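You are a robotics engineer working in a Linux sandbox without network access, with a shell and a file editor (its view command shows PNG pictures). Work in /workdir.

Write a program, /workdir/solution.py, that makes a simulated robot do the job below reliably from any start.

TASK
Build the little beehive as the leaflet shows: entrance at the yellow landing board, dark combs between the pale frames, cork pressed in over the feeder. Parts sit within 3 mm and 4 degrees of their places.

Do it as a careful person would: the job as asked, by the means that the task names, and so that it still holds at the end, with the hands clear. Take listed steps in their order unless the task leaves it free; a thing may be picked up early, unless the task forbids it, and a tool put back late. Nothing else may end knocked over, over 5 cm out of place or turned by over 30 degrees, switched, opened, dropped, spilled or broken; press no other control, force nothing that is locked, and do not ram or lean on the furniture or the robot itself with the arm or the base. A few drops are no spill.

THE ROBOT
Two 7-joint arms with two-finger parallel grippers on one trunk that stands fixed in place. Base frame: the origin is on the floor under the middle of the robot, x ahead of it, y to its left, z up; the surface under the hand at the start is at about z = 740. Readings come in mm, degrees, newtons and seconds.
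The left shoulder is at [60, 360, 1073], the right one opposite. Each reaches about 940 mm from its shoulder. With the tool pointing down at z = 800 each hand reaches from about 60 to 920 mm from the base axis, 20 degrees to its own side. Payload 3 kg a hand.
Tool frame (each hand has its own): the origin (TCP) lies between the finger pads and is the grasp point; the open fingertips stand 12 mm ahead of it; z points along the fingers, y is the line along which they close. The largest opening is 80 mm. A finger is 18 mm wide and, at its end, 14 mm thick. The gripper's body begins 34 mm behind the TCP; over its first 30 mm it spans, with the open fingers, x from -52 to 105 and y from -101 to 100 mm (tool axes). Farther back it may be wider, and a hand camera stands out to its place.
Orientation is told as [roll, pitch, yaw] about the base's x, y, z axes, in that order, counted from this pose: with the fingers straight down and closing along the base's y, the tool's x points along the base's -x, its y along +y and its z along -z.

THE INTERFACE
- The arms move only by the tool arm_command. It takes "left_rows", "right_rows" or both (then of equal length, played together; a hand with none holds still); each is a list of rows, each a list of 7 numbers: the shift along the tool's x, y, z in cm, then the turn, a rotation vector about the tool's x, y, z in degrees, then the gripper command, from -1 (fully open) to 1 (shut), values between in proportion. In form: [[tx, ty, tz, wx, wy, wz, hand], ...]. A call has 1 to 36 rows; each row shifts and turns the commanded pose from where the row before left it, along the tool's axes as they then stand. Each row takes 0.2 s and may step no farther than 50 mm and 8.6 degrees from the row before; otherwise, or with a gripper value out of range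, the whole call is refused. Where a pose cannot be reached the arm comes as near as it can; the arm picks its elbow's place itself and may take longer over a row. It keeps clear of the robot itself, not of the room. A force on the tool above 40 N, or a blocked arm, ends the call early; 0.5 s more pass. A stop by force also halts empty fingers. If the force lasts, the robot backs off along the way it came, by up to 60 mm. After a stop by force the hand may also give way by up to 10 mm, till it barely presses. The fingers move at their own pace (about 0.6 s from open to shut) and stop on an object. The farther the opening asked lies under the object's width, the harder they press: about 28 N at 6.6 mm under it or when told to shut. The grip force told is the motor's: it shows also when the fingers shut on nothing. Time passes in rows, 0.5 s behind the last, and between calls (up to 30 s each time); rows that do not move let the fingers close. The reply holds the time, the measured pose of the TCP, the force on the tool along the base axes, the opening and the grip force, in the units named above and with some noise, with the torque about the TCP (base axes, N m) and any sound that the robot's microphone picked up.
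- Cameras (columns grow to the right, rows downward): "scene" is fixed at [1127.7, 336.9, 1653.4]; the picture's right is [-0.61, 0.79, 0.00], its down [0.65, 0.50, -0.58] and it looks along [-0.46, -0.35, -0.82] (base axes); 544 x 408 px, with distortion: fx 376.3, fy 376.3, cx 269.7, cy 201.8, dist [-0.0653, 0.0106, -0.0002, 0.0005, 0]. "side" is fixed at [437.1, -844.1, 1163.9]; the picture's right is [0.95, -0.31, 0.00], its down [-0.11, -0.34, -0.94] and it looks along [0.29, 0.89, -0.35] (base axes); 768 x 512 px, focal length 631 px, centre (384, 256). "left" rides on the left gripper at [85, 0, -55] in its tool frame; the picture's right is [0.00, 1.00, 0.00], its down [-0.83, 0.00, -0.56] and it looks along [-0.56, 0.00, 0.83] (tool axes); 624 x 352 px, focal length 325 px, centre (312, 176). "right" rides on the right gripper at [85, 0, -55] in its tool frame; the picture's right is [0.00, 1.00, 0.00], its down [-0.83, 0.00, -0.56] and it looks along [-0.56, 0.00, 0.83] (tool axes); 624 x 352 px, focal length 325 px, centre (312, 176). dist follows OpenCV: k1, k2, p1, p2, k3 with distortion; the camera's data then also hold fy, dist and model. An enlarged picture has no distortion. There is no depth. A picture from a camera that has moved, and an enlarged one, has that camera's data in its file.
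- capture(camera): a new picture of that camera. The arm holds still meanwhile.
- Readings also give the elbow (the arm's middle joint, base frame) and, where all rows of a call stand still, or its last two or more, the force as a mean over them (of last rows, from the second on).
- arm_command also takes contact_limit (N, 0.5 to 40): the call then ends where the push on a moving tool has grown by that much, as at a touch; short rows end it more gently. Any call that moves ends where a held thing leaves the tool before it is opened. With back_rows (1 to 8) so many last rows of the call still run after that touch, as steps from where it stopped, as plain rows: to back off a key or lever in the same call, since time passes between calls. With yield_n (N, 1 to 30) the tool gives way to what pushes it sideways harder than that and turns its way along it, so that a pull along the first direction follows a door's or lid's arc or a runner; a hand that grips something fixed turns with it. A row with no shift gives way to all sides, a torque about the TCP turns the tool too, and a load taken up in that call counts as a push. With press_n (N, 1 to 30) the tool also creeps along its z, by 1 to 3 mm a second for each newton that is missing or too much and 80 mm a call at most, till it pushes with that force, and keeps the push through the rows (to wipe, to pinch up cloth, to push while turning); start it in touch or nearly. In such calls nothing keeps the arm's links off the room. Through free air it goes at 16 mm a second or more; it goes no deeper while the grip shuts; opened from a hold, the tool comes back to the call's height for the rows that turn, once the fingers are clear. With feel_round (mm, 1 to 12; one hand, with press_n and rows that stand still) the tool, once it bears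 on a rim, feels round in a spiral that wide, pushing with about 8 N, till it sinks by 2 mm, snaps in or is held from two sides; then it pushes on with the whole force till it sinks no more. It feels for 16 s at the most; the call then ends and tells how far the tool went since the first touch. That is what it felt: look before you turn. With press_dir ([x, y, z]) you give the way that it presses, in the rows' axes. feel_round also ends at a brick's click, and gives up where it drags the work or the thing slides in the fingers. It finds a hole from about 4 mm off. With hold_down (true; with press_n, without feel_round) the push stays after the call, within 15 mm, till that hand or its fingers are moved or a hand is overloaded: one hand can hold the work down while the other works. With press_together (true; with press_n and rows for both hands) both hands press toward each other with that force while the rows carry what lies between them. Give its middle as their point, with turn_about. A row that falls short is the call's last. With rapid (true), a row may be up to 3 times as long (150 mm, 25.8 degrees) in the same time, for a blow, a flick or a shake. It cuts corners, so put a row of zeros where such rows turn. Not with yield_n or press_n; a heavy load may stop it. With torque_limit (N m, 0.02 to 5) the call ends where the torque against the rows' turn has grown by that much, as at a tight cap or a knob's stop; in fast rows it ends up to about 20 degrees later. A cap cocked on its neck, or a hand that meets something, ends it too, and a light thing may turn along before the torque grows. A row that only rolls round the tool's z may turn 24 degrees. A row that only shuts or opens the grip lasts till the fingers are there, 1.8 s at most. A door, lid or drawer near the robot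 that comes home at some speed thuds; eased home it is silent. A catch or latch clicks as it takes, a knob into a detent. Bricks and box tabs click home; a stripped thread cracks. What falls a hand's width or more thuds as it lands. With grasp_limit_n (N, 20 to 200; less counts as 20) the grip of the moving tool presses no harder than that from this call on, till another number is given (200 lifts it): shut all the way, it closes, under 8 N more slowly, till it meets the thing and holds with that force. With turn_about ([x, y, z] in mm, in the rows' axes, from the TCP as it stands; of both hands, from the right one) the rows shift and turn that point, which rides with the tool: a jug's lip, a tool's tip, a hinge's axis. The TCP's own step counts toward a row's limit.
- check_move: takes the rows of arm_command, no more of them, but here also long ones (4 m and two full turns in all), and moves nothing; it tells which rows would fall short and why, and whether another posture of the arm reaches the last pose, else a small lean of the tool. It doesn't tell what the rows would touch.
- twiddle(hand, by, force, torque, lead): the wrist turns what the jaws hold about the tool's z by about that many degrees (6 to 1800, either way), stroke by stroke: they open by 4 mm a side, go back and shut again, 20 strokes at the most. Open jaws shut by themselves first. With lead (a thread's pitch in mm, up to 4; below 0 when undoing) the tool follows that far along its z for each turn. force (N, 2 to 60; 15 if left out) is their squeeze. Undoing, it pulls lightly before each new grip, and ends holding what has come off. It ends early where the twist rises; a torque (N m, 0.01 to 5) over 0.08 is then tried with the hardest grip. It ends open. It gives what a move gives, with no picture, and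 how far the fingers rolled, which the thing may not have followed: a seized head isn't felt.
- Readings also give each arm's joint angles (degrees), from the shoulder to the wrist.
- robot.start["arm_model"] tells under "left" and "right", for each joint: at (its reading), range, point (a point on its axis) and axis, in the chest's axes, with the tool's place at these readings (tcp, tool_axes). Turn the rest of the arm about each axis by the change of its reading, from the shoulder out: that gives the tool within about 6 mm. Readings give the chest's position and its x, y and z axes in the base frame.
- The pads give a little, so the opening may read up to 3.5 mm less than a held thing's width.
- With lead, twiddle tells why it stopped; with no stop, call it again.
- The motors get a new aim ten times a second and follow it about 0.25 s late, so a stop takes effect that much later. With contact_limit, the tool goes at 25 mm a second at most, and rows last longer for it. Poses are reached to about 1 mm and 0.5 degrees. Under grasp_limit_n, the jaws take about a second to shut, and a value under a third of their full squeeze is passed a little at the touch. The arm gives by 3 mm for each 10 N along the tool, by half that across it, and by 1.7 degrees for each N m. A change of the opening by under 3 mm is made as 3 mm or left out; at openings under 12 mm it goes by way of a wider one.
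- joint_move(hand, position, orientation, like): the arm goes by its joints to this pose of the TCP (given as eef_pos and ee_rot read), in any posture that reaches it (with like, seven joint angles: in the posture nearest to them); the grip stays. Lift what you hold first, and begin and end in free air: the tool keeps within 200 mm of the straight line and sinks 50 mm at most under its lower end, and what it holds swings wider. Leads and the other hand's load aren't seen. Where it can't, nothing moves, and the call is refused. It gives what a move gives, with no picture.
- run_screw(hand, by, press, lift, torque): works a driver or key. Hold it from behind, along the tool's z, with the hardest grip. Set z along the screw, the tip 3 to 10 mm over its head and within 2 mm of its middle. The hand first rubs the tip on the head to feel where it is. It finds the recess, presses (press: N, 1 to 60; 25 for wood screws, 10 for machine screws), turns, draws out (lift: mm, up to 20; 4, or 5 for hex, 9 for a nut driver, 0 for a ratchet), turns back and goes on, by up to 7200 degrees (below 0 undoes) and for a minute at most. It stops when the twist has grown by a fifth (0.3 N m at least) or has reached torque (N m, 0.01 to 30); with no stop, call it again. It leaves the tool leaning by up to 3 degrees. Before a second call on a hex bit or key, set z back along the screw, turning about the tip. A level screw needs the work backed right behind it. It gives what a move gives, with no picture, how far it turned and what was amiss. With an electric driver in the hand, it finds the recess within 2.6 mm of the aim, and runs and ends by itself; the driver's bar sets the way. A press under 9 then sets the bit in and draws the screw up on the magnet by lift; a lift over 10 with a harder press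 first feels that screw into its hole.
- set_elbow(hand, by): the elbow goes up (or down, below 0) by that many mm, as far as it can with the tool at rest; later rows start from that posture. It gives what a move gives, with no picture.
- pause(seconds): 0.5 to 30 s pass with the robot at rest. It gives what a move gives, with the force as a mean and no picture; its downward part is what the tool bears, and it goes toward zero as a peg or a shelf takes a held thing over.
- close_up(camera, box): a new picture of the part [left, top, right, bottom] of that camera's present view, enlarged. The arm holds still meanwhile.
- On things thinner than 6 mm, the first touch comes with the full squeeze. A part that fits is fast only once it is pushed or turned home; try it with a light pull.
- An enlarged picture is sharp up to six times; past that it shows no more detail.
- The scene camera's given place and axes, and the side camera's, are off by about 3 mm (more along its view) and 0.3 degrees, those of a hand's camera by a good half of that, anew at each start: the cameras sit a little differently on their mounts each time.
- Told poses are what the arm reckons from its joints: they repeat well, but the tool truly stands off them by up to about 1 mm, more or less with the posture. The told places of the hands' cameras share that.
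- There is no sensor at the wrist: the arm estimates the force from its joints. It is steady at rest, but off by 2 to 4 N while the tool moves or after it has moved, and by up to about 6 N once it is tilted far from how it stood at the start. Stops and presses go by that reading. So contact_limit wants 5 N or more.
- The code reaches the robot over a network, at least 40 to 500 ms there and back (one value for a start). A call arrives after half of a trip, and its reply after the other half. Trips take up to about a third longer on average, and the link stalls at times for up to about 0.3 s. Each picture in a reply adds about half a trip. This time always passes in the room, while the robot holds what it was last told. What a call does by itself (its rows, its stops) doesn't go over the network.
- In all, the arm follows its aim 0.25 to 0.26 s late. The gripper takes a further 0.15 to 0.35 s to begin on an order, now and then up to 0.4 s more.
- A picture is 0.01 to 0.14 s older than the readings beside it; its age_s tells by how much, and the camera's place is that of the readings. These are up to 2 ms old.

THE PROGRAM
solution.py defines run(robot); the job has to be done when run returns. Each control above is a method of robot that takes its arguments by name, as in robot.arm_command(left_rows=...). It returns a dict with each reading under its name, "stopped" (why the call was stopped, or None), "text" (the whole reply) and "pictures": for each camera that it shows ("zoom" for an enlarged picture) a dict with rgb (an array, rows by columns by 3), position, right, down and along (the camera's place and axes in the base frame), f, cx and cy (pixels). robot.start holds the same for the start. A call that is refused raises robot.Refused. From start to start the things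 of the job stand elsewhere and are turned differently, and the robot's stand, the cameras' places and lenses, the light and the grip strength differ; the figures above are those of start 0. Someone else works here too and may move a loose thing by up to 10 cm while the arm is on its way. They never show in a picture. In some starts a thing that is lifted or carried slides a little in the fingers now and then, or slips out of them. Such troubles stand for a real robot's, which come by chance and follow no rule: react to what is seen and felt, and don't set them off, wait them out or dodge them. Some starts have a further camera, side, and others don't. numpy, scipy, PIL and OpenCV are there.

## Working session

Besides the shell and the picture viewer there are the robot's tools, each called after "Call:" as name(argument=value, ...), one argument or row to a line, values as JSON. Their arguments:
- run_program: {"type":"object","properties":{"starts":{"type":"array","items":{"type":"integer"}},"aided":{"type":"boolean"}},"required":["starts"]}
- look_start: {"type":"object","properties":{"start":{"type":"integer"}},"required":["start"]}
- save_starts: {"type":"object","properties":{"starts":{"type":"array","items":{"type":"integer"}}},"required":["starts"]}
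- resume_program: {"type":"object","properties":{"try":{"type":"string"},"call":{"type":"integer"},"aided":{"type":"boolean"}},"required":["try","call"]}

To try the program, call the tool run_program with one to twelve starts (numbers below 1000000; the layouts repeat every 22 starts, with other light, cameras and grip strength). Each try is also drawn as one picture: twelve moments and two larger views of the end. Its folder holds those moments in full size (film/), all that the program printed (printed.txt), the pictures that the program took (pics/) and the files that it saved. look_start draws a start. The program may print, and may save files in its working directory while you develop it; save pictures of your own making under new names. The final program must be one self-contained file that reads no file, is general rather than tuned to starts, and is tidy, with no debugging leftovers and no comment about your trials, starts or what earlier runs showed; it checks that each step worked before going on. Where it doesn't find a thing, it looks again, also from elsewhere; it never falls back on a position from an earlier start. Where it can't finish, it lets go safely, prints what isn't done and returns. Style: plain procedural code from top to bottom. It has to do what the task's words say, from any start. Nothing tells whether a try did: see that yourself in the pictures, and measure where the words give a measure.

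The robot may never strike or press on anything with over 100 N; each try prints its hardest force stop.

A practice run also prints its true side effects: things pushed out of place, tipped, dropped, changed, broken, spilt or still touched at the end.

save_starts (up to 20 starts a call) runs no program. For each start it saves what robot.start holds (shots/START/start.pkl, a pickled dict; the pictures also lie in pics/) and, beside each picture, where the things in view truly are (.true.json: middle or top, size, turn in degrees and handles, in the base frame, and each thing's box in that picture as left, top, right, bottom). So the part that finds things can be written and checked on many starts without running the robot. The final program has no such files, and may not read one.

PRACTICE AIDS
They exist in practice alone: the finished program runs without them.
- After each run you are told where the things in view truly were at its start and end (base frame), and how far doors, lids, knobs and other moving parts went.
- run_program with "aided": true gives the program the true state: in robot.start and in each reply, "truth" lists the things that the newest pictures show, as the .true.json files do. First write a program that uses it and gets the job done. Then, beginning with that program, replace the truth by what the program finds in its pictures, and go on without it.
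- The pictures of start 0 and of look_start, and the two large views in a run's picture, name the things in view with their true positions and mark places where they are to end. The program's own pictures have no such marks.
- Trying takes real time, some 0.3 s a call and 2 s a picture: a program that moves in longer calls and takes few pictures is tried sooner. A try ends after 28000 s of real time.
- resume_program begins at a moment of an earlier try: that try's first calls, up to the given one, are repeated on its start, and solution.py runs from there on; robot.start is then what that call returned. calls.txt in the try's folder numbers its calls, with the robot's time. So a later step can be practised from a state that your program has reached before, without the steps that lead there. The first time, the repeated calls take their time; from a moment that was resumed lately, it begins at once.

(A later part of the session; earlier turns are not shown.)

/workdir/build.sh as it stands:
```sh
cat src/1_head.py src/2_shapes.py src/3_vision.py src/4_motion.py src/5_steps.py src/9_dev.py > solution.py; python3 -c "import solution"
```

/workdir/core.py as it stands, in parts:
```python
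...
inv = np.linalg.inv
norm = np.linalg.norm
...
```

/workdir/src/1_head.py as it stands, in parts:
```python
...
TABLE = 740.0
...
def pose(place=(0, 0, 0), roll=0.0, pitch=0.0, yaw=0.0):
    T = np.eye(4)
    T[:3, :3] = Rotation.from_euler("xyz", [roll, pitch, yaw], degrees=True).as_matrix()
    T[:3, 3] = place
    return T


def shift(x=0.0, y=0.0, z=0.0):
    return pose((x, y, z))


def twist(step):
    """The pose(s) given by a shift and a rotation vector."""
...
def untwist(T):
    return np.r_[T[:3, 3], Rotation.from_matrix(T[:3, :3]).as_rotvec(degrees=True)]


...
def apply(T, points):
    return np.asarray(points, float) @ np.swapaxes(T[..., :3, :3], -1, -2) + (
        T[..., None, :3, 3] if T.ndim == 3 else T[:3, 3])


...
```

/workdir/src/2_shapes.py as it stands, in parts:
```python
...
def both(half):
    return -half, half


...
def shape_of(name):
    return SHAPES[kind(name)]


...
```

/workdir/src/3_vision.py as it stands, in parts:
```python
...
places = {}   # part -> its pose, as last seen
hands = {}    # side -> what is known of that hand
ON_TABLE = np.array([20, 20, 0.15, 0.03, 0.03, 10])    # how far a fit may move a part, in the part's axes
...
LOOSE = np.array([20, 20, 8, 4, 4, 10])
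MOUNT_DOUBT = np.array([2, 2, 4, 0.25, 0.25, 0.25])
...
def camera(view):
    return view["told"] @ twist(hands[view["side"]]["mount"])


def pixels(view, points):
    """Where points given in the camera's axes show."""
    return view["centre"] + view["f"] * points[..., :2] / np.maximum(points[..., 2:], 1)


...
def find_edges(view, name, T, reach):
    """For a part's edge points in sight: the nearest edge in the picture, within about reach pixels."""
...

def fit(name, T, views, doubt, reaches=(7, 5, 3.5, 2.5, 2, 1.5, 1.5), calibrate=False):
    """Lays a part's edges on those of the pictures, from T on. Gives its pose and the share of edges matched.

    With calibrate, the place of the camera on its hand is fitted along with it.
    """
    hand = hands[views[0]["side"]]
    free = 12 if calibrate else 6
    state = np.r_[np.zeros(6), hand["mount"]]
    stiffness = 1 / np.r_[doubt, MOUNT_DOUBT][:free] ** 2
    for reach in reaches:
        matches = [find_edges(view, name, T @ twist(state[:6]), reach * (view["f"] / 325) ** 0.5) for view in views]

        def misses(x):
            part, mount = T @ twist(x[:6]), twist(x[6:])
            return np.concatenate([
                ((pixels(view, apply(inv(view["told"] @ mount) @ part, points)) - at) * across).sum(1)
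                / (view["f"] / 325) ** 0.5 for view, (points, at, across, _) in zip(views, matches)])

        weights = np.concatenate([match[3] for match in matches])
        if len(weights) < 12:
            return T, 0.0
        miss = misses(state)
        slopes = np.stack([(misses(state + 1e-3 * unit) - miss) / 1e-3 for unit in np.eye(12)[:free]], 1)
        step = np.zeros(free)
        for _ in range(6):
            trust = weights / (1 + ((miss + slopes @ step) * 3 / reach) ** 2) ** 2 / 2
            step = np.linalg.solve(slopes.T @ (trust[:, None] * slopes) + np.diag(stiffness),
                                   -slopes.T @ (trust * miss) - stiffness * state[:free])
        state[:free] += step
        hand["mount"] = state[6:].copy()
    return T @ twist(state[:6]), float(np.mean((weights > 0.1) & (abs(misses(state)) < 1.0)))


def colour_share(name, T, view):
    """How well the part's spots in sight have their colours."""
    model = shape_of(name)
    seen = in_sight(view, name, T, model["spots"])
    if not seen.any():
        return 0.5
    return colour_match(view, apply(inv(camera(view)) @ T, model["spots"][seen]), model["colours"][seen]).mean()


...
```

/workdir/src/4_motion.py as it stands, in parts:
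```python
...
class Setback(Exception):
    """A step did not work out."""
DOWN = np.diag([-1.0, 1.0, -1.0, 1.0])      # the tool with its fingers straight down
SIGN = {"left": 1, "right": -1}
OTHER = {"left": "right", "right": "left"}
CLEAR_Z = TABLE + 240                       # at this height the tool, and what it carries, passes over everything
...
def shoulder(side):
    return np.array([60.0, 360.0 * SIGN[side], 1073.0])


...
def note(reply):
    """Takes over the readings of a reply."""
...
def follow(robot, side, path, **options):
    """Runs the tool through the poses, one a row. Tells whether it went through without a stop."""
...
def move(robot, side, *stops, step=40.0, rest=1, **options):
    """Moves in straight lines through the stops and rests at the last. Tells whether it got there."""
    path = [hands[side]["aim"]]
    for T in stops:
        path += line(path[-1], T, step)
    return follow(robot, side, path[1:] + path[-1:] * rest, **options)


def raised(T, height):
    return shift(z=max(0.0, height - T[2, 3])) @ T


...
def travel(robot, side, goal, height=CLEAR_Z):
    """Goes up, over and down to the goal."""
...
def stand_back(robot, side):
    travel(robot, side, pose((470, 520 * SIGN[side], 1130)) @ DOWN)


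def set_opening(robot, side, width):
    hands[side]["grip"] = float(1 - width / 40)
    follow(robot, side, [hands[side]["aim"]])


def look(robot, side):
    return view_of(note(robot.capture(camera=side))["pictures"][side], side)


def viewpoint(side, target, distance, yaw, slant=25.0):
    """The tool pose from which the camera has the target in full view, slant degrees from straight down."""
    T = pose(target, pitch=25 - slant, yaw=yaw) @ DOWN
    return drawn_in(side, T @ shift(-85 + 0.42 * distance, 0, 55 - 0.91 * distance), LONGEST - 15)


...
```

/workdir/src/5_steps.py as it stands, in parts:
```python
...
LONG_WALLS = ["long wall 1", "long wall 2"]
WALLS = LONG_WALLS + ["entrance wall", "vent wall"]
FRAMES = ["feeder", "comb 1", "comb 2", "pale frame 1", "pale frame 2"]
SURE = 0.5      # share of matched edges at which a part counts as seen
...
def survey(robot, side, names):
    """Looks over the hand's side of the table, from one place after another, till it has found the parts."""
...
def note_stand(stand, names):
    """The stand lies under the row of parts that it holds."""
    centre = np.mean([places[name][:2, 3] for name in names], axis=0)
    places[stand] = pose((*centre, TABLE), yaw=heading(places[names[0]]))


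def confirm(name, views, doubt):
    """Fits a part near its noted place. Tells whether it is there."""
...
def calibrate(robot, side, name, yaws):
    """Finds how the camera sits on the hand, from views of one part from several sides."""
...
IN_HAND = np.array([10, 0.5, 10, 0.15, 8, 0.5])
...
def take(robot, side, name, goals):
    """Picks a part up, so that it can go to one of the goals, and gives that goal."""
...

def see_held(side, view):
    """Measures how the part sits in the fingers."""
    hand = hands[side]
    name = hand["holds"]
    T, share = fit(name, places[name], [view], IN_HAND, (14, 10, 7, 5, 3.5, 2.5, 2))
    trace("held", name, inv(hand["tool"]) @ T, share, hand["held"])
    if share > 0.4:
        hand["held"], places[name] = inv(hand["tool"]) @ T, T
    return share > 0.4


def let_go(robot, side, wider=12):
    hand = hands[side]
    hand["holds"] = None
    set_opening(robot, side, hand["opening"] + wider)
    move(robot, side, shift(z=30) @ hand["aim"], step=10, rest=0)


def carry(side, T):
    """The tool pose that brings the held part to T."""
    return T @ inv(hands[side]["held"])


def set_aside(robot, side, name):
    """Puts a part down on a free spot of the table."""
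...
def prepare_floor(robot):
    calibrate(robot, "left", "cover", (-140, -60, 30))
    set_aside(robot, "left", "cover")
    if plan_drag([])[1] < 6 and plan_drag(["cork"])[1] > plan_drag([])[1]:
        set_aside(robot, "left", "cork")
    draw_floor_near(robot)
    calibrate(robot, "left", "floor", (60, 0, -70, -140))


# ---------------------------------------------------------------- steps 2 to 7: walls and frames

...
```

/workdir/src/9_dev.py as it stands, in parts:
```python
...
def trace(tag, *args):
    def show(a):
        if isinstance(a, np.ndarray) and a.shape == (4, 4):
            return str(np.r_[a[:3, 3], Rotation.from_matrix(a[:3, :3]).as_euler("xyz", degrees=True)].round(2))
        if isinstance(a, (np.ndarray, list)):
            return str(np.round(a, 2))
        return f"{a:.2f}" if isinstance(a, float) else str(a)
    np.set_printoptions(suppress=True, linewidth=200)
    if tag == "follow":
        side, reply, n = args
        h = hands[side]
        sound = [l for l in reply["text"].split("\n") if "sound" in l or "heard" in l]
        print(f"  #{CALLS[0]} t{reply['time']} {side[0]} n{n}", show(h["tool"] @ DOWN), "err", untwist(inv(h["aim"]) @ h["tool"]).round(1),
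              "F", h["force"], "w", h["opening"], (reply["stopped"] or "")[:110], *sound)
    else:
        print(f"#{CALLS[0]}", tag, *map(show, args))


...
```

View /workdir/v/t.png

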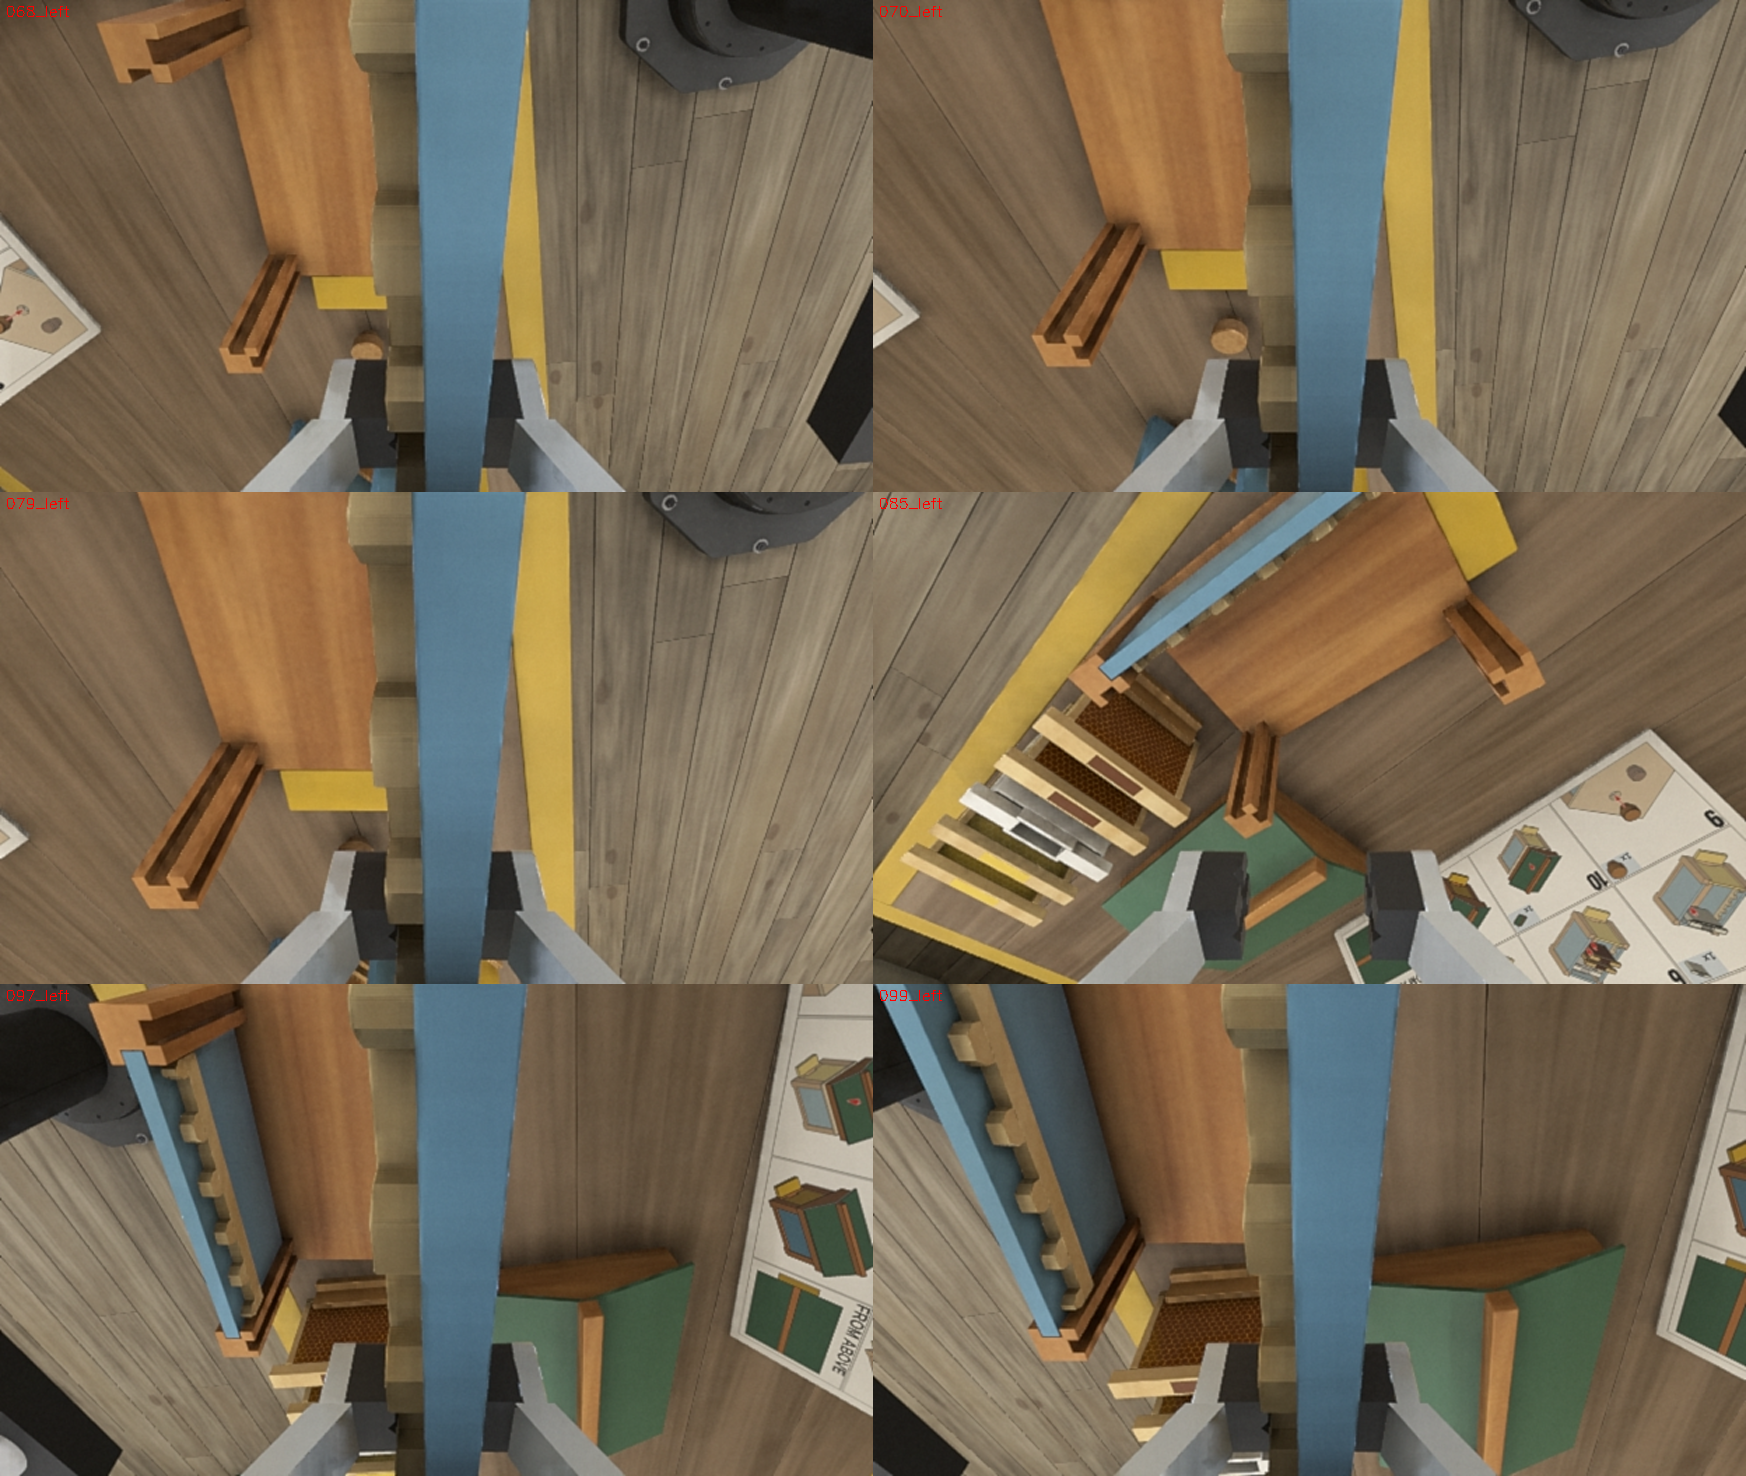

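```bash
cd /workdir && python3 - <<'E'
import re
s=open('src/3_vision.py').read()
a=s.index('def fit(name'); b=s.index('def colour_share')
s=s[:a]+'''def fit(name, T, views, doubt, reaches=(7, 5, 3.5, 2.5, 2, 1.5, 1.5), calibrate=False):
    """Lays a part's edges on those of the pictures, from T on. Gives its pose and the share of edges matched.

    With calibrate, the place of the camera on its hand is fitted along with it.
    """
    hand = hands[views[0]["side"]]
    free = 12 if calibrate else 6
    moved = np.zeros(6)
    stiffness = 1 / np.r_[doubt, MOUNT_DOUBT][:free] ** 2

    def misses(step):
        part, eye = T @ twist(moved + step[:6]), twist(step[6:])
        return np.concatenate([((pixels(view, apply(inv(camera(view) @ eye) @ part, points)) - at) * across).sum(1)
                               for view, (points, at, across, _) in zip(views, matches)])

    for reach in reaches:
        matches = [find_edges(view, name, T @ twist(moved), reach) for view in views]
        weights = np.concatenate([match[3] for match in matches])
        if len(weights) < 12:
            return T, 0.0
        step = np.zeros(12)
        miss = misses(step)
        slopes = np.stack([(misses(1e-3 * unit) - miss) / 1e-3 for unit in np.eye(12)[:free]], 1)
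        for _ in range(6):
            trust = weights / (1 + ((miss + slopes @ step[:free]) * 3 / reach) ** 2) ** 2 / 2
            step[:free] = np.linalg.solve(slopes.T @ (trust[:, None] * slopes) + np.diag(stiffness),
                                          -slopes.T @ (trust * miss) - stiffness * np.r_[moved, hand["mount"]][:free])
        moved += step[:6]
        hand["mount"] = hand["mount"] + step[6:]
    return T @ twist(moved), float(np.mean((weights > 0.1) & (abs(misses(np.zeros(12))) < 1.0)))


'''+s[b:]
open('src/3_vision.py','w').write(s)

s=open('src/5_steps.py').read()
a=s.index('# ---------------------------------------------------------------- steps 2 to 7')
s=s[:a]+'''# ---------------------------------------------------------------- watching the hive

HIVE = np.array([10, 10, 0.7, 0.1, 0.1, 5])
built = {}      # part -> its pose in the floor's axes


def move_hive(T):
    places["floor"] = T
    for name, seat in built.items():
        places[name] = T @ seat


def in_hive(name):
    return inv(places["floor"]) @ places[name]


def watch(robot, side):
    """Sends a hand to where its camera sees the hive and what hangs over it."""
    hands[side]["grip"] = -1.0
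    travel(robot, side, viewpoint(side, apply(places["floor"], (0, 0, 130)), 400, -55 * SIGN[side], 52))


def see_hive(view):
    """Measures where the hive stands."""
    T, share = fit("floor", places["floor"], [view], HIVE)
    trace("hive", view["side"], T, share)
    if share > SURE:
        move_hive(T)
    return share > SURE


def see_from_both(robot, side):
    """Pictures of both hands, the watching one's shifted so that the hive stands where the working one sees it."""
    other, own = look(robot, OTHER[side]), look(robot, side)
    if not see_hive(other):
        raise Setback("the hive is not to be seen")
    as_watched = places["floor"]
    see_hive(own)
    other["told"] = places["floor"] @ inv(as_watched) @ other["told"]
    return [own, other]


def see_held(side, views, doubt=IN_HAND):
    """Measures how the part sits in the fingers."""
    hand = hands[side]
    name = hand["holds"]
    T, share = fit(name, places[name], views, doubt, (12, 9, 7, 5, 3.5, 2.5, 2, 1.5))
    trace("held", name, inv(hand["tool"]) @ T, share, hand["held"], "each", [fit(name, T, [v], ON_TABLE / 1000, (1.5,))[1] for v in views])
    if share > 0.4:
        hand["held"], places[name] = inv(hand["tool"]) @ T, T
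    return share > 0.4


def hover(robot, side, seat, height, doubt=IN_HAND):
    """Brings the held part over its seat, and measures both the hive and how the part sits in the fingers."""
    for up in (height + 25, height):
        travel(robot, side, carry(side, places["floor"] @ shift(z=up) @ seat), CLEAR_Z + 20 if up > height else TABLE)
        if not see_held(side, see_from_both(robot, side), doubt):
            raise Setback("no clear view over the hive")


def check_seat(robot, side, name, seat):
    travel(robot, side, raised(hands[side]["aim"], CLEAR_Z + 30))
    built[name] = seat
    move_hive(places["floor"])
    views = see_from_both(robot, side)
    T, share = fit(name, places[name], views, LOOSE)
    trace("seat", name, untwist(inv(places["floor"] @ seat) @ T), share)


def settle(robot, side, T, tip):
    """Brings the held part to T, closely at its point tip."""
    hand = hands[side]
    move(robot, side, carry(side, T), step=12, rest=2)
    for _ in range(3):
        miss = apply(T, tip) - apply(places[hand["holds"]], tip)
        if norm(miss) < 0.6:
            break
        move(robot, side, shift(*0.8 * miss) @ hand["aim"], rest=2)


# ---------------------------------------------------------------- steps 2 to 7: walls and frames

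def ease_in(robot, side, mouth, corner, stages, **options):
    """Works the held part into its opening by way of one lower corner.

    With the part at mouth, that corner is level with the rim. A stage gives the corner's offsets toward its
    own end, toward its own face and upward, and the part's tilts toward that end and that face.
    """
    end, face = np.sign(corner[:2])

    def at(along, across, up, tip, lean):
        return mouth @ pose(corner + (end * along, face * across, up), -face * lean, end * tip) @ shift(*-corner)

    settle(robot, side, at(*stages[0]), corner)
    error = shift(*(hands[side]["aim"] - carry(side, at(*stages[0])))[:3, 3] * 0.5)
    path = []
    for a, b in zip(np.array(stages[:-1], float), np.array(stages[1:], float)):
        count = int(np.ceil(abs((b - a) / (1, 1, 1.2, 0.6, 3)).max()))
        path += [error @ carry(side, at(*a + (b - a) * (k + 1) / count)) for k in range(count)]
        path += path[-1:]
    return follow(robot, side, path, **options)


def toward_shoulder(side, T):
    """The sign of a part's face that looks toward the shoulder."""
    return np.sign(T[:3, 1] @ (shoulder(side) - T[:3, 3]))


def fit_wall(robot, name, seats):
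    side = "left"
    goal = take(robot, side, name, [places["floor"] @ seat for seat in seats])
    seat = inv(places["floor"]) @ goal
    hover(robot, side, seat, 120)
    mouth = places["floor"] @ shift(z=105) @ seat
    corner = np.array([shape_of(name)["bounds"][1, 0], 4.5 * toward_shoulder(side, mouth), -105])
    tip = np.degrees(3 / corner[0])
    ok = ease_in(robot, side, mouth, corner,
                 [(-1.5, -2, 4, tip, 25), (-1.5, -2, -2, tip, 25), (1.2, -2, -2, tip, 25), (1.2, -2, -2, 0, 25),
                  (1.2, 0.6, -2, 0, 25), (1, 1, -3, 0, 10), (0.7, 0.8, -6, 0, 0), (0.4, 0.4, -14, 0, 0)],
                 contact_limit=10)
    see_held(side, see_from_both(robot, side))
    trace("entered", ok, untwist(inv(seat) @ in_hive(name)))
    move(robot, side, shift(z=-91) @ hands[side]["aim"], step=5, contact_limit=10)
    trace("down", untwist(inv(seat) @ in_hive(name)))
    let_go(robot, side)
    check_seat(robot, side, name, seat)


def fit_frame(robot, name, x):
    side = "right"
    goal = take(robot, side, name, [places["floor"] @ pose((x, 0, 116), yaw=yaw) for yaw in both(90)])
    seat = inv(places["floor"]) @ goal
    hover(robot, side, seat, 112)
    mouth = places["floor"] @ shift(z=19) @ seat
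    inward = -np.sign(seat[0, 3] * seat[0, 1]) * (name == "feeder")
    corner = np.array([60.5, 1e-3 * (inward or 1), -10])
    ok = move(robot, side, carry(side, shift(z=10) @ mouth), step=5, contact_limit=8)
    see_held(side, see_from_both(robot, side))
    mouth = places["floor"] @ shift(z=19) @ seat
    across = 1.2 * abs(inward)
    ok = ok and ease_in(robot, side, mouth, corner,
                 [(-1.5, across, 4, 2.5, 0), (-1.5, across, -2.5, 2.5, 0), (0.8, across, -2.5, 2.5, 0),
                  (0.8, across, -3.5, 0, 0), (0.2, across, -9, 0, 0)], contact_limit=8)
    see_held(side, see_from_both(robot, side))
    trace("entered", ok, untwist(inv(seat) @ in_hive(name)))
    let_go(robot, side, 4.5)
    check_seat(robot, side, name, seat)


# ---------------------------------------------------------------- steps 8 to 10: cover, cork and roof

def lower_onto(robot, side, name, seats, height):
    goal = take(robot, side, name, [places["floor"] @ seat for seat in seats])
    seat = inv(places["floor"]) @ goal
    hover(robot, side, seat, height + 10, np.array([3, 3, 3, 3, 3, 3]))
    settle(robot, side, places["floor"] @ shift(z=height + 3) @ seat, np.zeros(3))
    move(robot, side, shift(z=-height - 4) @ hands[side]["aim"], step=1.5, contact_limit=7)
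    trace("down", untwist(inv(seat) @ in_hive(name)))
    let_go(robot, side)
    check_seat(robot, side, name, seat)


def fit_cork(robot):
    side, name = "left", "cork"
    take(robot, side, name, [places["floor"] @ pose((64, 0, 119), yaw=yaw) for yaw in range(0, 360, 30)])
    yaw = -45
    T = pose(apply(places["floor"], (64, 0, 119 + 26 + 70)), yaw=yaw) @ DOWN
    travel(robot, side, T)
    for up in (70, 25):
        views = see_from_both(robot, side)
        see_held(side, views, np.array([3, 3, 3, 3, 3, .01]))
        confirm("cover", views, HIVE)
        hole = apply(places["cover"], (64, 0, 12))
        move(robot, side, shift(*hole + (0, 0, up / 3) - places[name][:3, 3]) @ hands[side]["aim"], rest=2)
    settle(robot, side, shift(*hole + (0, 0, 2) - places[name][:3, 3]) @ places[name], np.zeros(3))
    for k in range(7):
        move(robot, side, shift(z=-2.5) @ hands[side]["aim"], step=1, rest=2, contact_limit=15)
        trace("cork", places[name][:3, 3] - hole, hands[side]["force"])
    see_held(side, see_from_both(robot, side), np.array([3, 3, 3, 3, 3, .01]))
    let_go(robot, side)
    set_opening(robot, side, 0)
    T = pose(hole + (0, 0, 13 + 12 + 12), yaw=yaw) @ DOWN
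    move(robot, side, T, step=10)
    move(robot, side, shift(z=-15) @ T, step=1, contact_limit=6)
    trace("touch", hands[side]["tool"][:3, 3] - hole, hands[side]["force"])
    for force in (10, 20, 30):
        follow(robot, side, [hands[side]["aim"]] * 8, press_n=force)
        hands[side]["aim"] = hands[side]["tool"]
        trace("press", hands[side]["tool"][:3, 3] - hole, hands[side]["force"])
    move(robot, side, T, step=10)
    set_opening(robot, side, 60)
    travel(robot, side, viewpoint(side, hole, 200, -45, 55))
    view = look(robot, side)
    confirm("cover", [view], HIVE)
    places[name] = shift(*hole + (0, 0, -12))
    confirm(name, [view], np.array([3, 3, 5, 1, 1, .01]))
    trace("seat", name, untwist(inv(places["cover"]) @ places[name]))
    built[name] = pose((64, 0, 119))


def run(robot):
    for side in SIGN:
        hands[side] = {"mount": np.zeros(6), "grip": -1.0, "holds": None}
    note(robot.start)
    for hand in hands.values():
        hand["aim"] = hand["tool"]
    stand_back(robot, "left")
    survey(robot, "right", ["roof"] + FRAMES)
    note_stand("frame stand", FRAMES)
    stand_back(robot, "right")
    survey(robot, "left", ["cover", "floor"] + WALLS + ["cork"])
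    note_stand("wall stand", WALLS)
    prepare_floor(robot)
    stand_back(robot, "left")
    calibrate(robot, "right", "floor", (-140, -70, 60, 0))
    watch(robot, "right")
    walls = sorted(LONG_WALLS, key=lambda name: places[name][0, 3])
    seats = sorted([pose((0, -66, 125)), pose((0, 66, 125), yaw=180)], key=lambda seat: (places["floor"] @ seat)[0, 3])
    for name, seat in zip(walls, seats):
        fit_wall(robot, name, [seat])
    fit_wall(robot, "entrance wall", [pose((-96, 0, 125), yaw=yaw) for yaw in both(90)])
    fit_wall(robot, "vent wall", [pose((96, 0, 125), yaw=yaw) for yaw in both(90)])
    watch(robot, "left")
    for name, x in zip(FRAMES, (64, 0, -32, 32, -64)):
        fit_frame(robot, name, x)
    watch(robot, "right")
    lower_onto(robot, "left", "cover", [pose((0, 0, 119))], 6)
    fit_cork(robot)
    watch(robot, "left")
    lower_onto(robot, "right", "roof", [pose((0, 0, 113), yaw=yaw) for yaw in (0, 180)], 18)
'''
# drop the old see_held
a=s.index('def see_held(side, view):'); b=s.index('def let_go')
s=s[:a]+s[b:]
open('src/5_steps.py','w').write(s)
E
sh build.sh
```

```text
(no output)
```

Call:
run_program(
  starts=[0],
)

```text
start 0: the program crashed; ended at 51 s after 20 calls; force stops 0; side effects: none; picture: runs/010_start0/film.png
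truly, at the start (base frame, mm): hive floor middle [846.0, 10.0, 802.0], turned -96.0 degrees; long wall middle [729.0, 327.0, 802.0], turned 115.0 degrees; long wall middle [777.0, 349.0, 802.0], turned 115.0 degrees; entrance wall middle [638.0, 285.0, 802.0], turned -65.0 degrees; vent wall middle [685.0, 307.0, 802.0], turned -65.0 degrees; foundation frame middle [616.0, -391.0, 794.0], turned -5.0 degrees; comb frame middle [628.0, -241.0, 794.0], turned -5.0 degrees; comb frame middle [632.0, -191.0, 794.0], turned -5.0 degrees; foundation frame middle [620.0, -341.0, 794.0], turned -5.0 degrees; frame feeder middle [624.0, -291.0, 794.0], turned -5.0 degrees; inner cover middle [644.0, 11.0, 757.0], turned -82.0 degrees; hive roof middle [828.0, -302.0, 780.0], turned -90.0 degrees; cork middle [705.0, 164.0, 752.0], turned -85.0 degrees; slotted stand middle [709.0, 318.0, 754.0], turned -65.0 degrees; slotted stand middle [624.0, -291.0, 754.0], turned -5.0 degrees
truly, at the end (base frame, mm): hive floor middle [846.0, 10.0, 802.0], turned -96.0 degrees; long wall middle [729.0, 327.0, 802.0], turned 115.0 degrees; long wall middle [777.0, 349.0, 802.0], turned 115.0 degrees; entrance wall middle [638.0, 285.0, 802.0], turned -65.0 degrees; vent wall middle [685.0, 307.0, 802.0], turned -65.0 degrees; foundation frame middle [616.0, -391.0, 794.0], turned -5.0 degrees; comb frame middle [628.0, -241.0, 794.0], turned -5.0 degrees; comb frame middle [632.0, -191.0, 794.0], turned -5.0 degrees; foundation frame middle [620.0, -341.0, 794.0], turned -5.0 degrees; frame feeder middle [624.0, -291.0, 794.0], turned -5.0 degrees; inner cover middle [646.0, 10.0, 757.0], turned -82.0 degrees; hive roof middle [828.0, -302.0, 780.0], turned -90.0 degrees; cork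 middle [705.0, 164.0, 752.0], turned -85.0 degrees; slotted stand middle [624.0, -291.0, 754.0], turned -5.0 degrees; slotted stand middle [709.0, 318.0, 754.0], turned -65.0 degrees; leaflet middle [1073.0, -95.0, 873.0], turned -86.0 degrees
    3.2  29.9] err [ 0.2  0.3 -0.7 -0.   0.2  0.1] F [-0.6 -0.7  2. ] w 80.1 
#12 confirm cover [644.48  11.5  739.98  -0.     0.   -83.14] 0.58 0.99 [644.77  12.87 739.99  -0.     0.   -82.24]
#12 calibrate left cover [644.86  11.06 739.99   0.    -0.   -82.37] [ 0.23  1.94 -4.44  0.03  0.03  0.01] [0.96 0.88 0.97]
  #13 t41.2 l n21 [644.8  10.8 980.    0.    0.  -82.2] err [-0.3 -0.1  0.   0.   0.  -0.2] F [-1.7 -1.   0.5] w 42.0 
#14 confirm cover [644.57  10.84 739.99   0.    -0.   -82.4 ] 0.96 0.89 [644.86  11.06 740.     0.     0.   -82.37]
  #15 t43.9 l n9 [645.   10.8 816.8   0.    0.  -82.2] err [-0.1  0.4  0.2  0.   0.  -0.2] F [-1.8 -0.9  0.4] w 42.0 
#16 confirm cover [643.82  11.47 739.98  -0.     0.   -82.34] 0.66 0.88 [644.57  10.84 739.99   0.    -0.   -82.4 ]
  #17 t47.0 l n8 [644.1  11.6 767.2   0.    0.  -82.1] err [ 0.1  0.3 -0.2  0.  -0.  -0.2] F [-1.2 -0.2  0.1] w 42.0 
  #18 t48.2 l n1 [644.   11.7 767.2   0.    0.  -82.1] err [ 0.2  0.2 -0.2  0.  -0.  -0.2] F [-1.6  0.   0.9] w 25.5 
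  #19 t49.6 l n4 [644.   12.3 795.4   0.    0.  -82.2] err [ 0.8  0.3 -0.4  0.  -0.  -0.1] F [-1.8 -0.4 -1.4] w 25.5 
  #20 t51.2 l n9 [643.7  12.3 912.6   0.    0.  -82.1] err [ 0.8 -0.  67.4  0.   0.  -0.2] F [-0.9 -0.8  0.1] w 0.0 stopped in row 5 (left hand): the held thing left the tool; the commanded pose is now the measured one
Traceback (most recent call last):
  File "solution.py", line 1123, in run
    _run(Counted(robot))
    ~~~~^^^^^^^^^^^^^^^^
  File "solution.py", line 1062, in run
    prepare_floor(robot)
    ~~~~~~~~~~~~~^^^^^^^
  File "solution.py", line 842, in prepare_floor
    set_aside(robot, "left", "cover")
    ~~~~~~~~~^^^^^^^^^^^^^^^^^^^^^^^^
  File "solution.py", line 778, in set_aside
    goal = take(robot, side, name, [max(options, key=lambda option: option[0])[1]])
  File "solution.py", line 750, in take
    travel(robot, side, drawn_in(side, raised(T, CLEAR_Z)))
    ~~~~~~^^^^^^^^^^^^^^^^^^^^^^^^^^^^^^^^^^^^^^^^^^^^^^^^^
  File "solution.py", line 557, in travel
    if not follow(robot, side, path + [goal]):
           ~~~~~~^^^^^^^^^^^^^^^^^^^^^^^^^^^^
  File "solution.py", line 503, in follow
    raise Setback(f"the {name} slipped out of the fingers")
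<run_path>.Setback: the cover slipped out of the fingers
```

View /workdir/runs/010_start0/film.png

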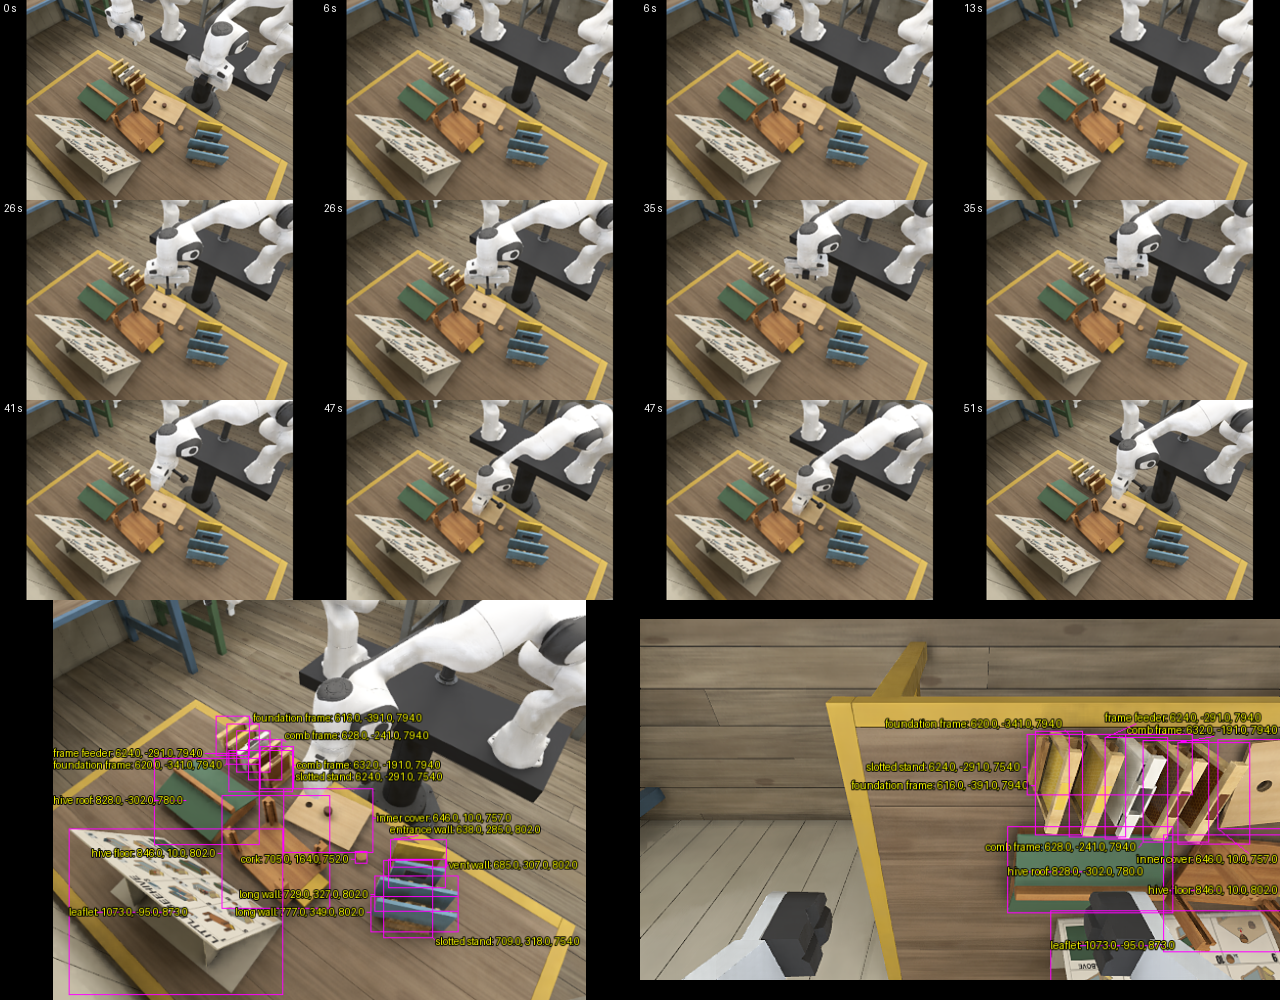

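```bash
cd /workdir && ls runs/010_start0 runs/010_start0/film; tail -5 runs/010_start0/calls.txt; cat runs/005_start0/printed.txt | head -60 | cut -c1-200
```

```text
runs/010_start0:
calls.txt
film
film.png
pics
printed.txt
solution.py

runs/010_start0/film:
00_0s.png
01_6s.png
02_6s.png
03_13s.png
04_26s.png
05_26s.png
06_35s.png
07_35s.png
08_41s.png
09_47s.png
10_47s.png
11_51s.png
16 44.0 s capture
17 47.0 s arm_command
18 48.2 s arm_command
19 49.6 s arm_command
20 51.2 s arm_command
left move [ 550  400 1100] err [-0.2  0.2  0.2] [-0.1 -0.1 -0.1] F [-1.7, -1.5, 0.1] w 80.1 None t 1.8 []
right move [ 844.2  -95.  1108. ] err [ 0.2 -0.1  0.3] [-0.19  0.   -0.07] F [-1.7, -0.7, 0.8] w 80.1 None t 4.4 []
right move [ 844.4  -95.1 1108.3] err [0. 0. 0.] [0. 0. 0.] F [-1.6, -0.6, 0.8] w 80.1 None t 10.2 []
right move [ 848.7   10.  1050. ] err [ -4.6 -95.8  52.8] [-2.00e-01 -4.13e+01  1.00e-02] F [-0.9, 0.1, 2.2] w 80.1 None t 11.2 []
right move [ 848.7   10.  1040.4] err [ -4.7 -95.7  62.5] [-3.10e-01 -4.13e+01  2.00e-02] F [-1.0, -0.1, 1.9] w 80.1 None t 12.0 []
right move [ 844.   -85.7 1102.9] err [0. 0. 0.] [0. 0. 0.] F [-1.0, 0.0, 1.8] w 80.1 None t 15.1 []
right move [ 802.8  -64.9 1050. ] err [ 18.9 -10.4  26.1] [  4.46  -7.71 -29.84] F [0.4, 0.7, 0.4] w 80.1 None t 16.7 []
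right move [ 802.8  -64.9 1021.8] err [ 4.6 -5.  20.3] [  1.74  -3.08 -11.06] F [-0.5, -1.1, -0.3] w 80.1 None t 17.9 []
right move [ 807.4  -69.9 1050. ] err [-0.6 -1.  -0.5] [ 0.15 -0.13 -0.2 ] F [-1.1, -0.8, -0.5] w 80.1 None t 21.5 []
right move [ 749.4   45.2 1050. ] err [ 2.8 -6.9 -0.7] [-0.06  0.13  3.69] F [0.1, -1.1, 1.0] w 80.1 None t 24.1 []
right move [ 749.4   45.2 1013.5] err [-0.3  0.   0.2] [0.07 0.19 0.3 ] F [-0.7, -0.6, 0.9] w 80.1 None t 25.7 []
right move [ 749.1   45.2 1050. ] err [-0.9 -0.7  0. ] [ 0.06 -0.13  0.01] F [-0.5, -0.5, 0.0] w 80.1 None t 29.0 []
right move [ 630.2 -291.  1050. ] err [0.3 1.6 0.9] [ 0.18 -0.2  -0.08] F [-0.2, 0.2, 1.4] w 80.1 None t 31.6 []
right move [ 630.2 -291.   990.7] err [ 0.  -1.2 -0.2] [-0.09  0.   -0.16] F [-1.8, -1.6, 2.3] w 80.1 None t 32.6 []
right move [ 630.2 -292.2 1050. ] err [ 0.2  0.3 -0.2] [-0.  -0.2 -0. ] F [-1.2, -0.7, 0.0] w 80.1 None t 35.7 []
right move [ 606.1 -392.3 1050. ] err [ 0.8 -0.   0.4] [-0.18  0.13  0.61] F [-0.2, -0.3, 0.6] w 80.1 None t 38.6 []
right move [ 606.1 -392.3  983.5] err [-0.8 -0.1 -0.6] [-0.18  0.13 -0.09] F [0.4, -0.4, 0.1] w 80.1 None t 39.6 []
right move [ 605.3 -392.4 1050. ] err [ 0.6 -0.3  0.9] [0. 0. 0.] F [-0.5, -1.5, 0.4] w 80.1 None t 42.9 []
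right move [ 507.3 -270.4 1050. ] err [ 0.7  0.3 -0.4] [ 0.19 -0.03 -0.46] F [1.3, -0.9, 0.9] w 80.1 None t 45.9 []
right move [ 507.3 -270.4  973.9] err [-0.   0.2  0.8] [0.  0.  0.2] F [1.0, -0.5, 0.5] w 80.1 None t 47.7 []
right move [ 507.3 -270.2 1050. ] err [-0.3 -0.2  0. ] [0. 0. 0.] F [0.0, -0.9, -2.4] w 80.1 None t 50.9 []
right move [ 653.6   11.  1050. ] err [ 0.6 -0.4  1.1] [ 0.09 -0.3   0.06] F [-0.1, -1.8, 0.4] w 80.1 None t 53.6 []
right move [653.6  11.  921. ] err [-1.2 -0.1 -1.8] [-0.18  0.4  -0.12] F [-0.6, -1.9, 0.1] w 80.1 None t 55.2 []
right move [ 652.4   10.9 1050. ] err [0.  0.4 0.4] [ 0.09 -0.2   0.06] F [-2.1, -1.9, 1.4] w 80.1 None t 58.8 []
right move [ 553.8   11.  1050. ] err [-0.7 -0.7 -0.2] [-0.1  -0.2  -0.22] F [0.0, -0.7, 0.4] w 80.1 None t 60.9 []
right move [553.8  11.  895.6] err [-0.7  1.5  0.3] [-0.1  -0.    0.28] F [-0.7, -0.4, 1.1] w 80.1 None t 62.3 []
right move [ 553.1   12.5 1050. ] err [ 1.3 -2.1  0.9] [-0.   0.1 -0. ] F [-0.5, -0.4, -1.0] w 80.1 None t 65.9 []
right move [ 825.5 -302.  1050. ] err [-60.3  67.9  -2.2] [ 0.38 -7.5  -0.04] F [-0.7, -0.6, -0.4] w 80.1 None t 68.5 []
right move [ 825.5 -302.  1019.9] err [-60.7  67.   26.8] [ 0.  -7.2  0. ] F [-1.5, 0.1, 0.1] w 80.1 None t 69.3 []
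right move [ 764.8 -235.  1050. ] err [-1.3 -0.8 -0.2] [0. 0. 0.] F [-0.9, -1.4, 1.4] w 80.1 None t 72.5 []
right move [ 769.4 -463.1 1050. ] err [1.9 0.5 0. ] [-0.13 -0.05 -0.04] F [-1.1, 0.6, -0.2] w 80.1 None t 75.3 []
right move [ 769.4 -463.1  947.9] err [-0.4  0.1  0.5] [ 0.19 -0.37 -0.01] F [-0.7, -0.1, 0.7] w 80.1 None t 76.5 []
right move [ 550 -400 1100] err [1.2 0.  0.9] [-0.2  0.  -0.1] F [0.1, -1.9, -0.7] w 80.1 None t 81.4 []
left move [ 550.1  399.4 1099.8] err [-0.3  0.1  0.1] [0. 0. 0.] F [-0.2, -0.3, 0.2] w 80.1 None t 82.2 []
left move [ 729.6  327.6 1050. ] err [ 0.5  0.7 -1.2] [ 0.01 -0.22 -0.15] F [-0.3, -1.4, 0.4] w 80.1 None t 84.1 []
left move [ 729.6  327.6 1009.4] err [-0.3 -0.4  1.6] [ 0.03  0.35 -0.1 ] F [-0.3, -0.8, -0.3] w 80.1 None t 85.1 []
left move [ 729.3  327.2 1050. ] err [ 0.4 -0.2 -0.9] [ 0.12 -0.05 -0.05] F [-0.1, -2.4, -1.2] w 80.1 None t 88.1 []
left move [ 614.5  273.9 1050. ] err [-0.5 -0.5  0.6] [-0.14 -0.17  0.36] F [-1.9, -1.4, 0.5] w 80.1 None t 90.0 []
left move [614.5 273.9 979.7] err [ 0.1  0.4 -0. ] [-0.17  0.14 -0.12] F [-2.2, 0.7, 0.7] w 80.1 None t 91.0 []
left move [ 614.6  274.3 1050. ] err [ 0.1  0.2 -0.1] [0. 0. 0.] F [-0.8, 0.3, -0.1] w 80.1 None t 94.3 []
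left move [ 665.5  411.2 1050. ] err [-0.5 -0.9  0.4] [-0.04  0.09 -0.31] F [-1.6, -1.1, 0.9] w 80.1 None t 97.3 []
left move [ 665.5  411.2 1003.5] err [0.3 0.2 0.8] [ 0.31 -0.18  0.53] F [-1.8, -0.6, 1.3] w 80.1 None t 98.3 []
left move [ 665.8  411.4 1050. ] err [-0.6  0.8 -1.2] [0. 0. 0.] F [-2.6, -0.5, -0.8] w 80.1 None t 101.5 []
left move [ 643.1  164.  1050. ] err [-0.4 -0.7  1. ] [0.  0.2 0. ] F [-2.0, 0.2, -0.2] w 80.1 None t 104.0 []
left move [643.1 164.  867.3] err [ 0.5 -0.4 -0.2] [-0.1  -0.3  -0.32] F [-0.8, 0.0, 0.7] w 80.1 None t 105.6 []
```

```bash
cd /workdir && python3 - <<'E'
s=open('src/5_steps.py').read()
s=s.replace('''def run(robot):''','''def attempt(robot, step, *arguments):
    """Does a step, and begins it anew after a setback."""
    for left in (3, 2, 1, 0):
        try:
            return step(robot, *arguments)
        except Setback as setback:
            print(f"Setback: {setback}")
            if not left or any(hand["holds"] for hand in hands.values()):
                raise


def run(robot):''')
s=s.replace('set_aside(robot, "left", "cover")','attempt(robot, set_aside, "left", "cover")').replace('set_aside(robot, "left", "cork")','attempt(robot, set_aside, "left", "cork")')
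s=s.replace('fit_wall(robot, name, [seat])','attempt(robot, fit_wall, name, [seat])').replace('    fit_wall(robot, "','    attempt(robot, fit_wall, "')
s=s.replace('        fit_frame(robot, name, x)','        attempt(robot, fit_frame, name, x)').replace('    lower_onto(robot, "','    attempt(robot, lower_onto, "').replace('    fit_cork(robot)\n','    attempt(robot, fit_cork)\n')
open('src/5_steps.py','w').write(s)
s=open('src/9_dev.py').read()
s=s.replace('''if "sound" in l or "heard" in l]''','''if any(k in l for k in ("sound", "heard", "thud", "click", "microphone"))]''')
open('src/9_dev.py','w').write(s)
E
sh build.sh
```

```text
(no output)
```

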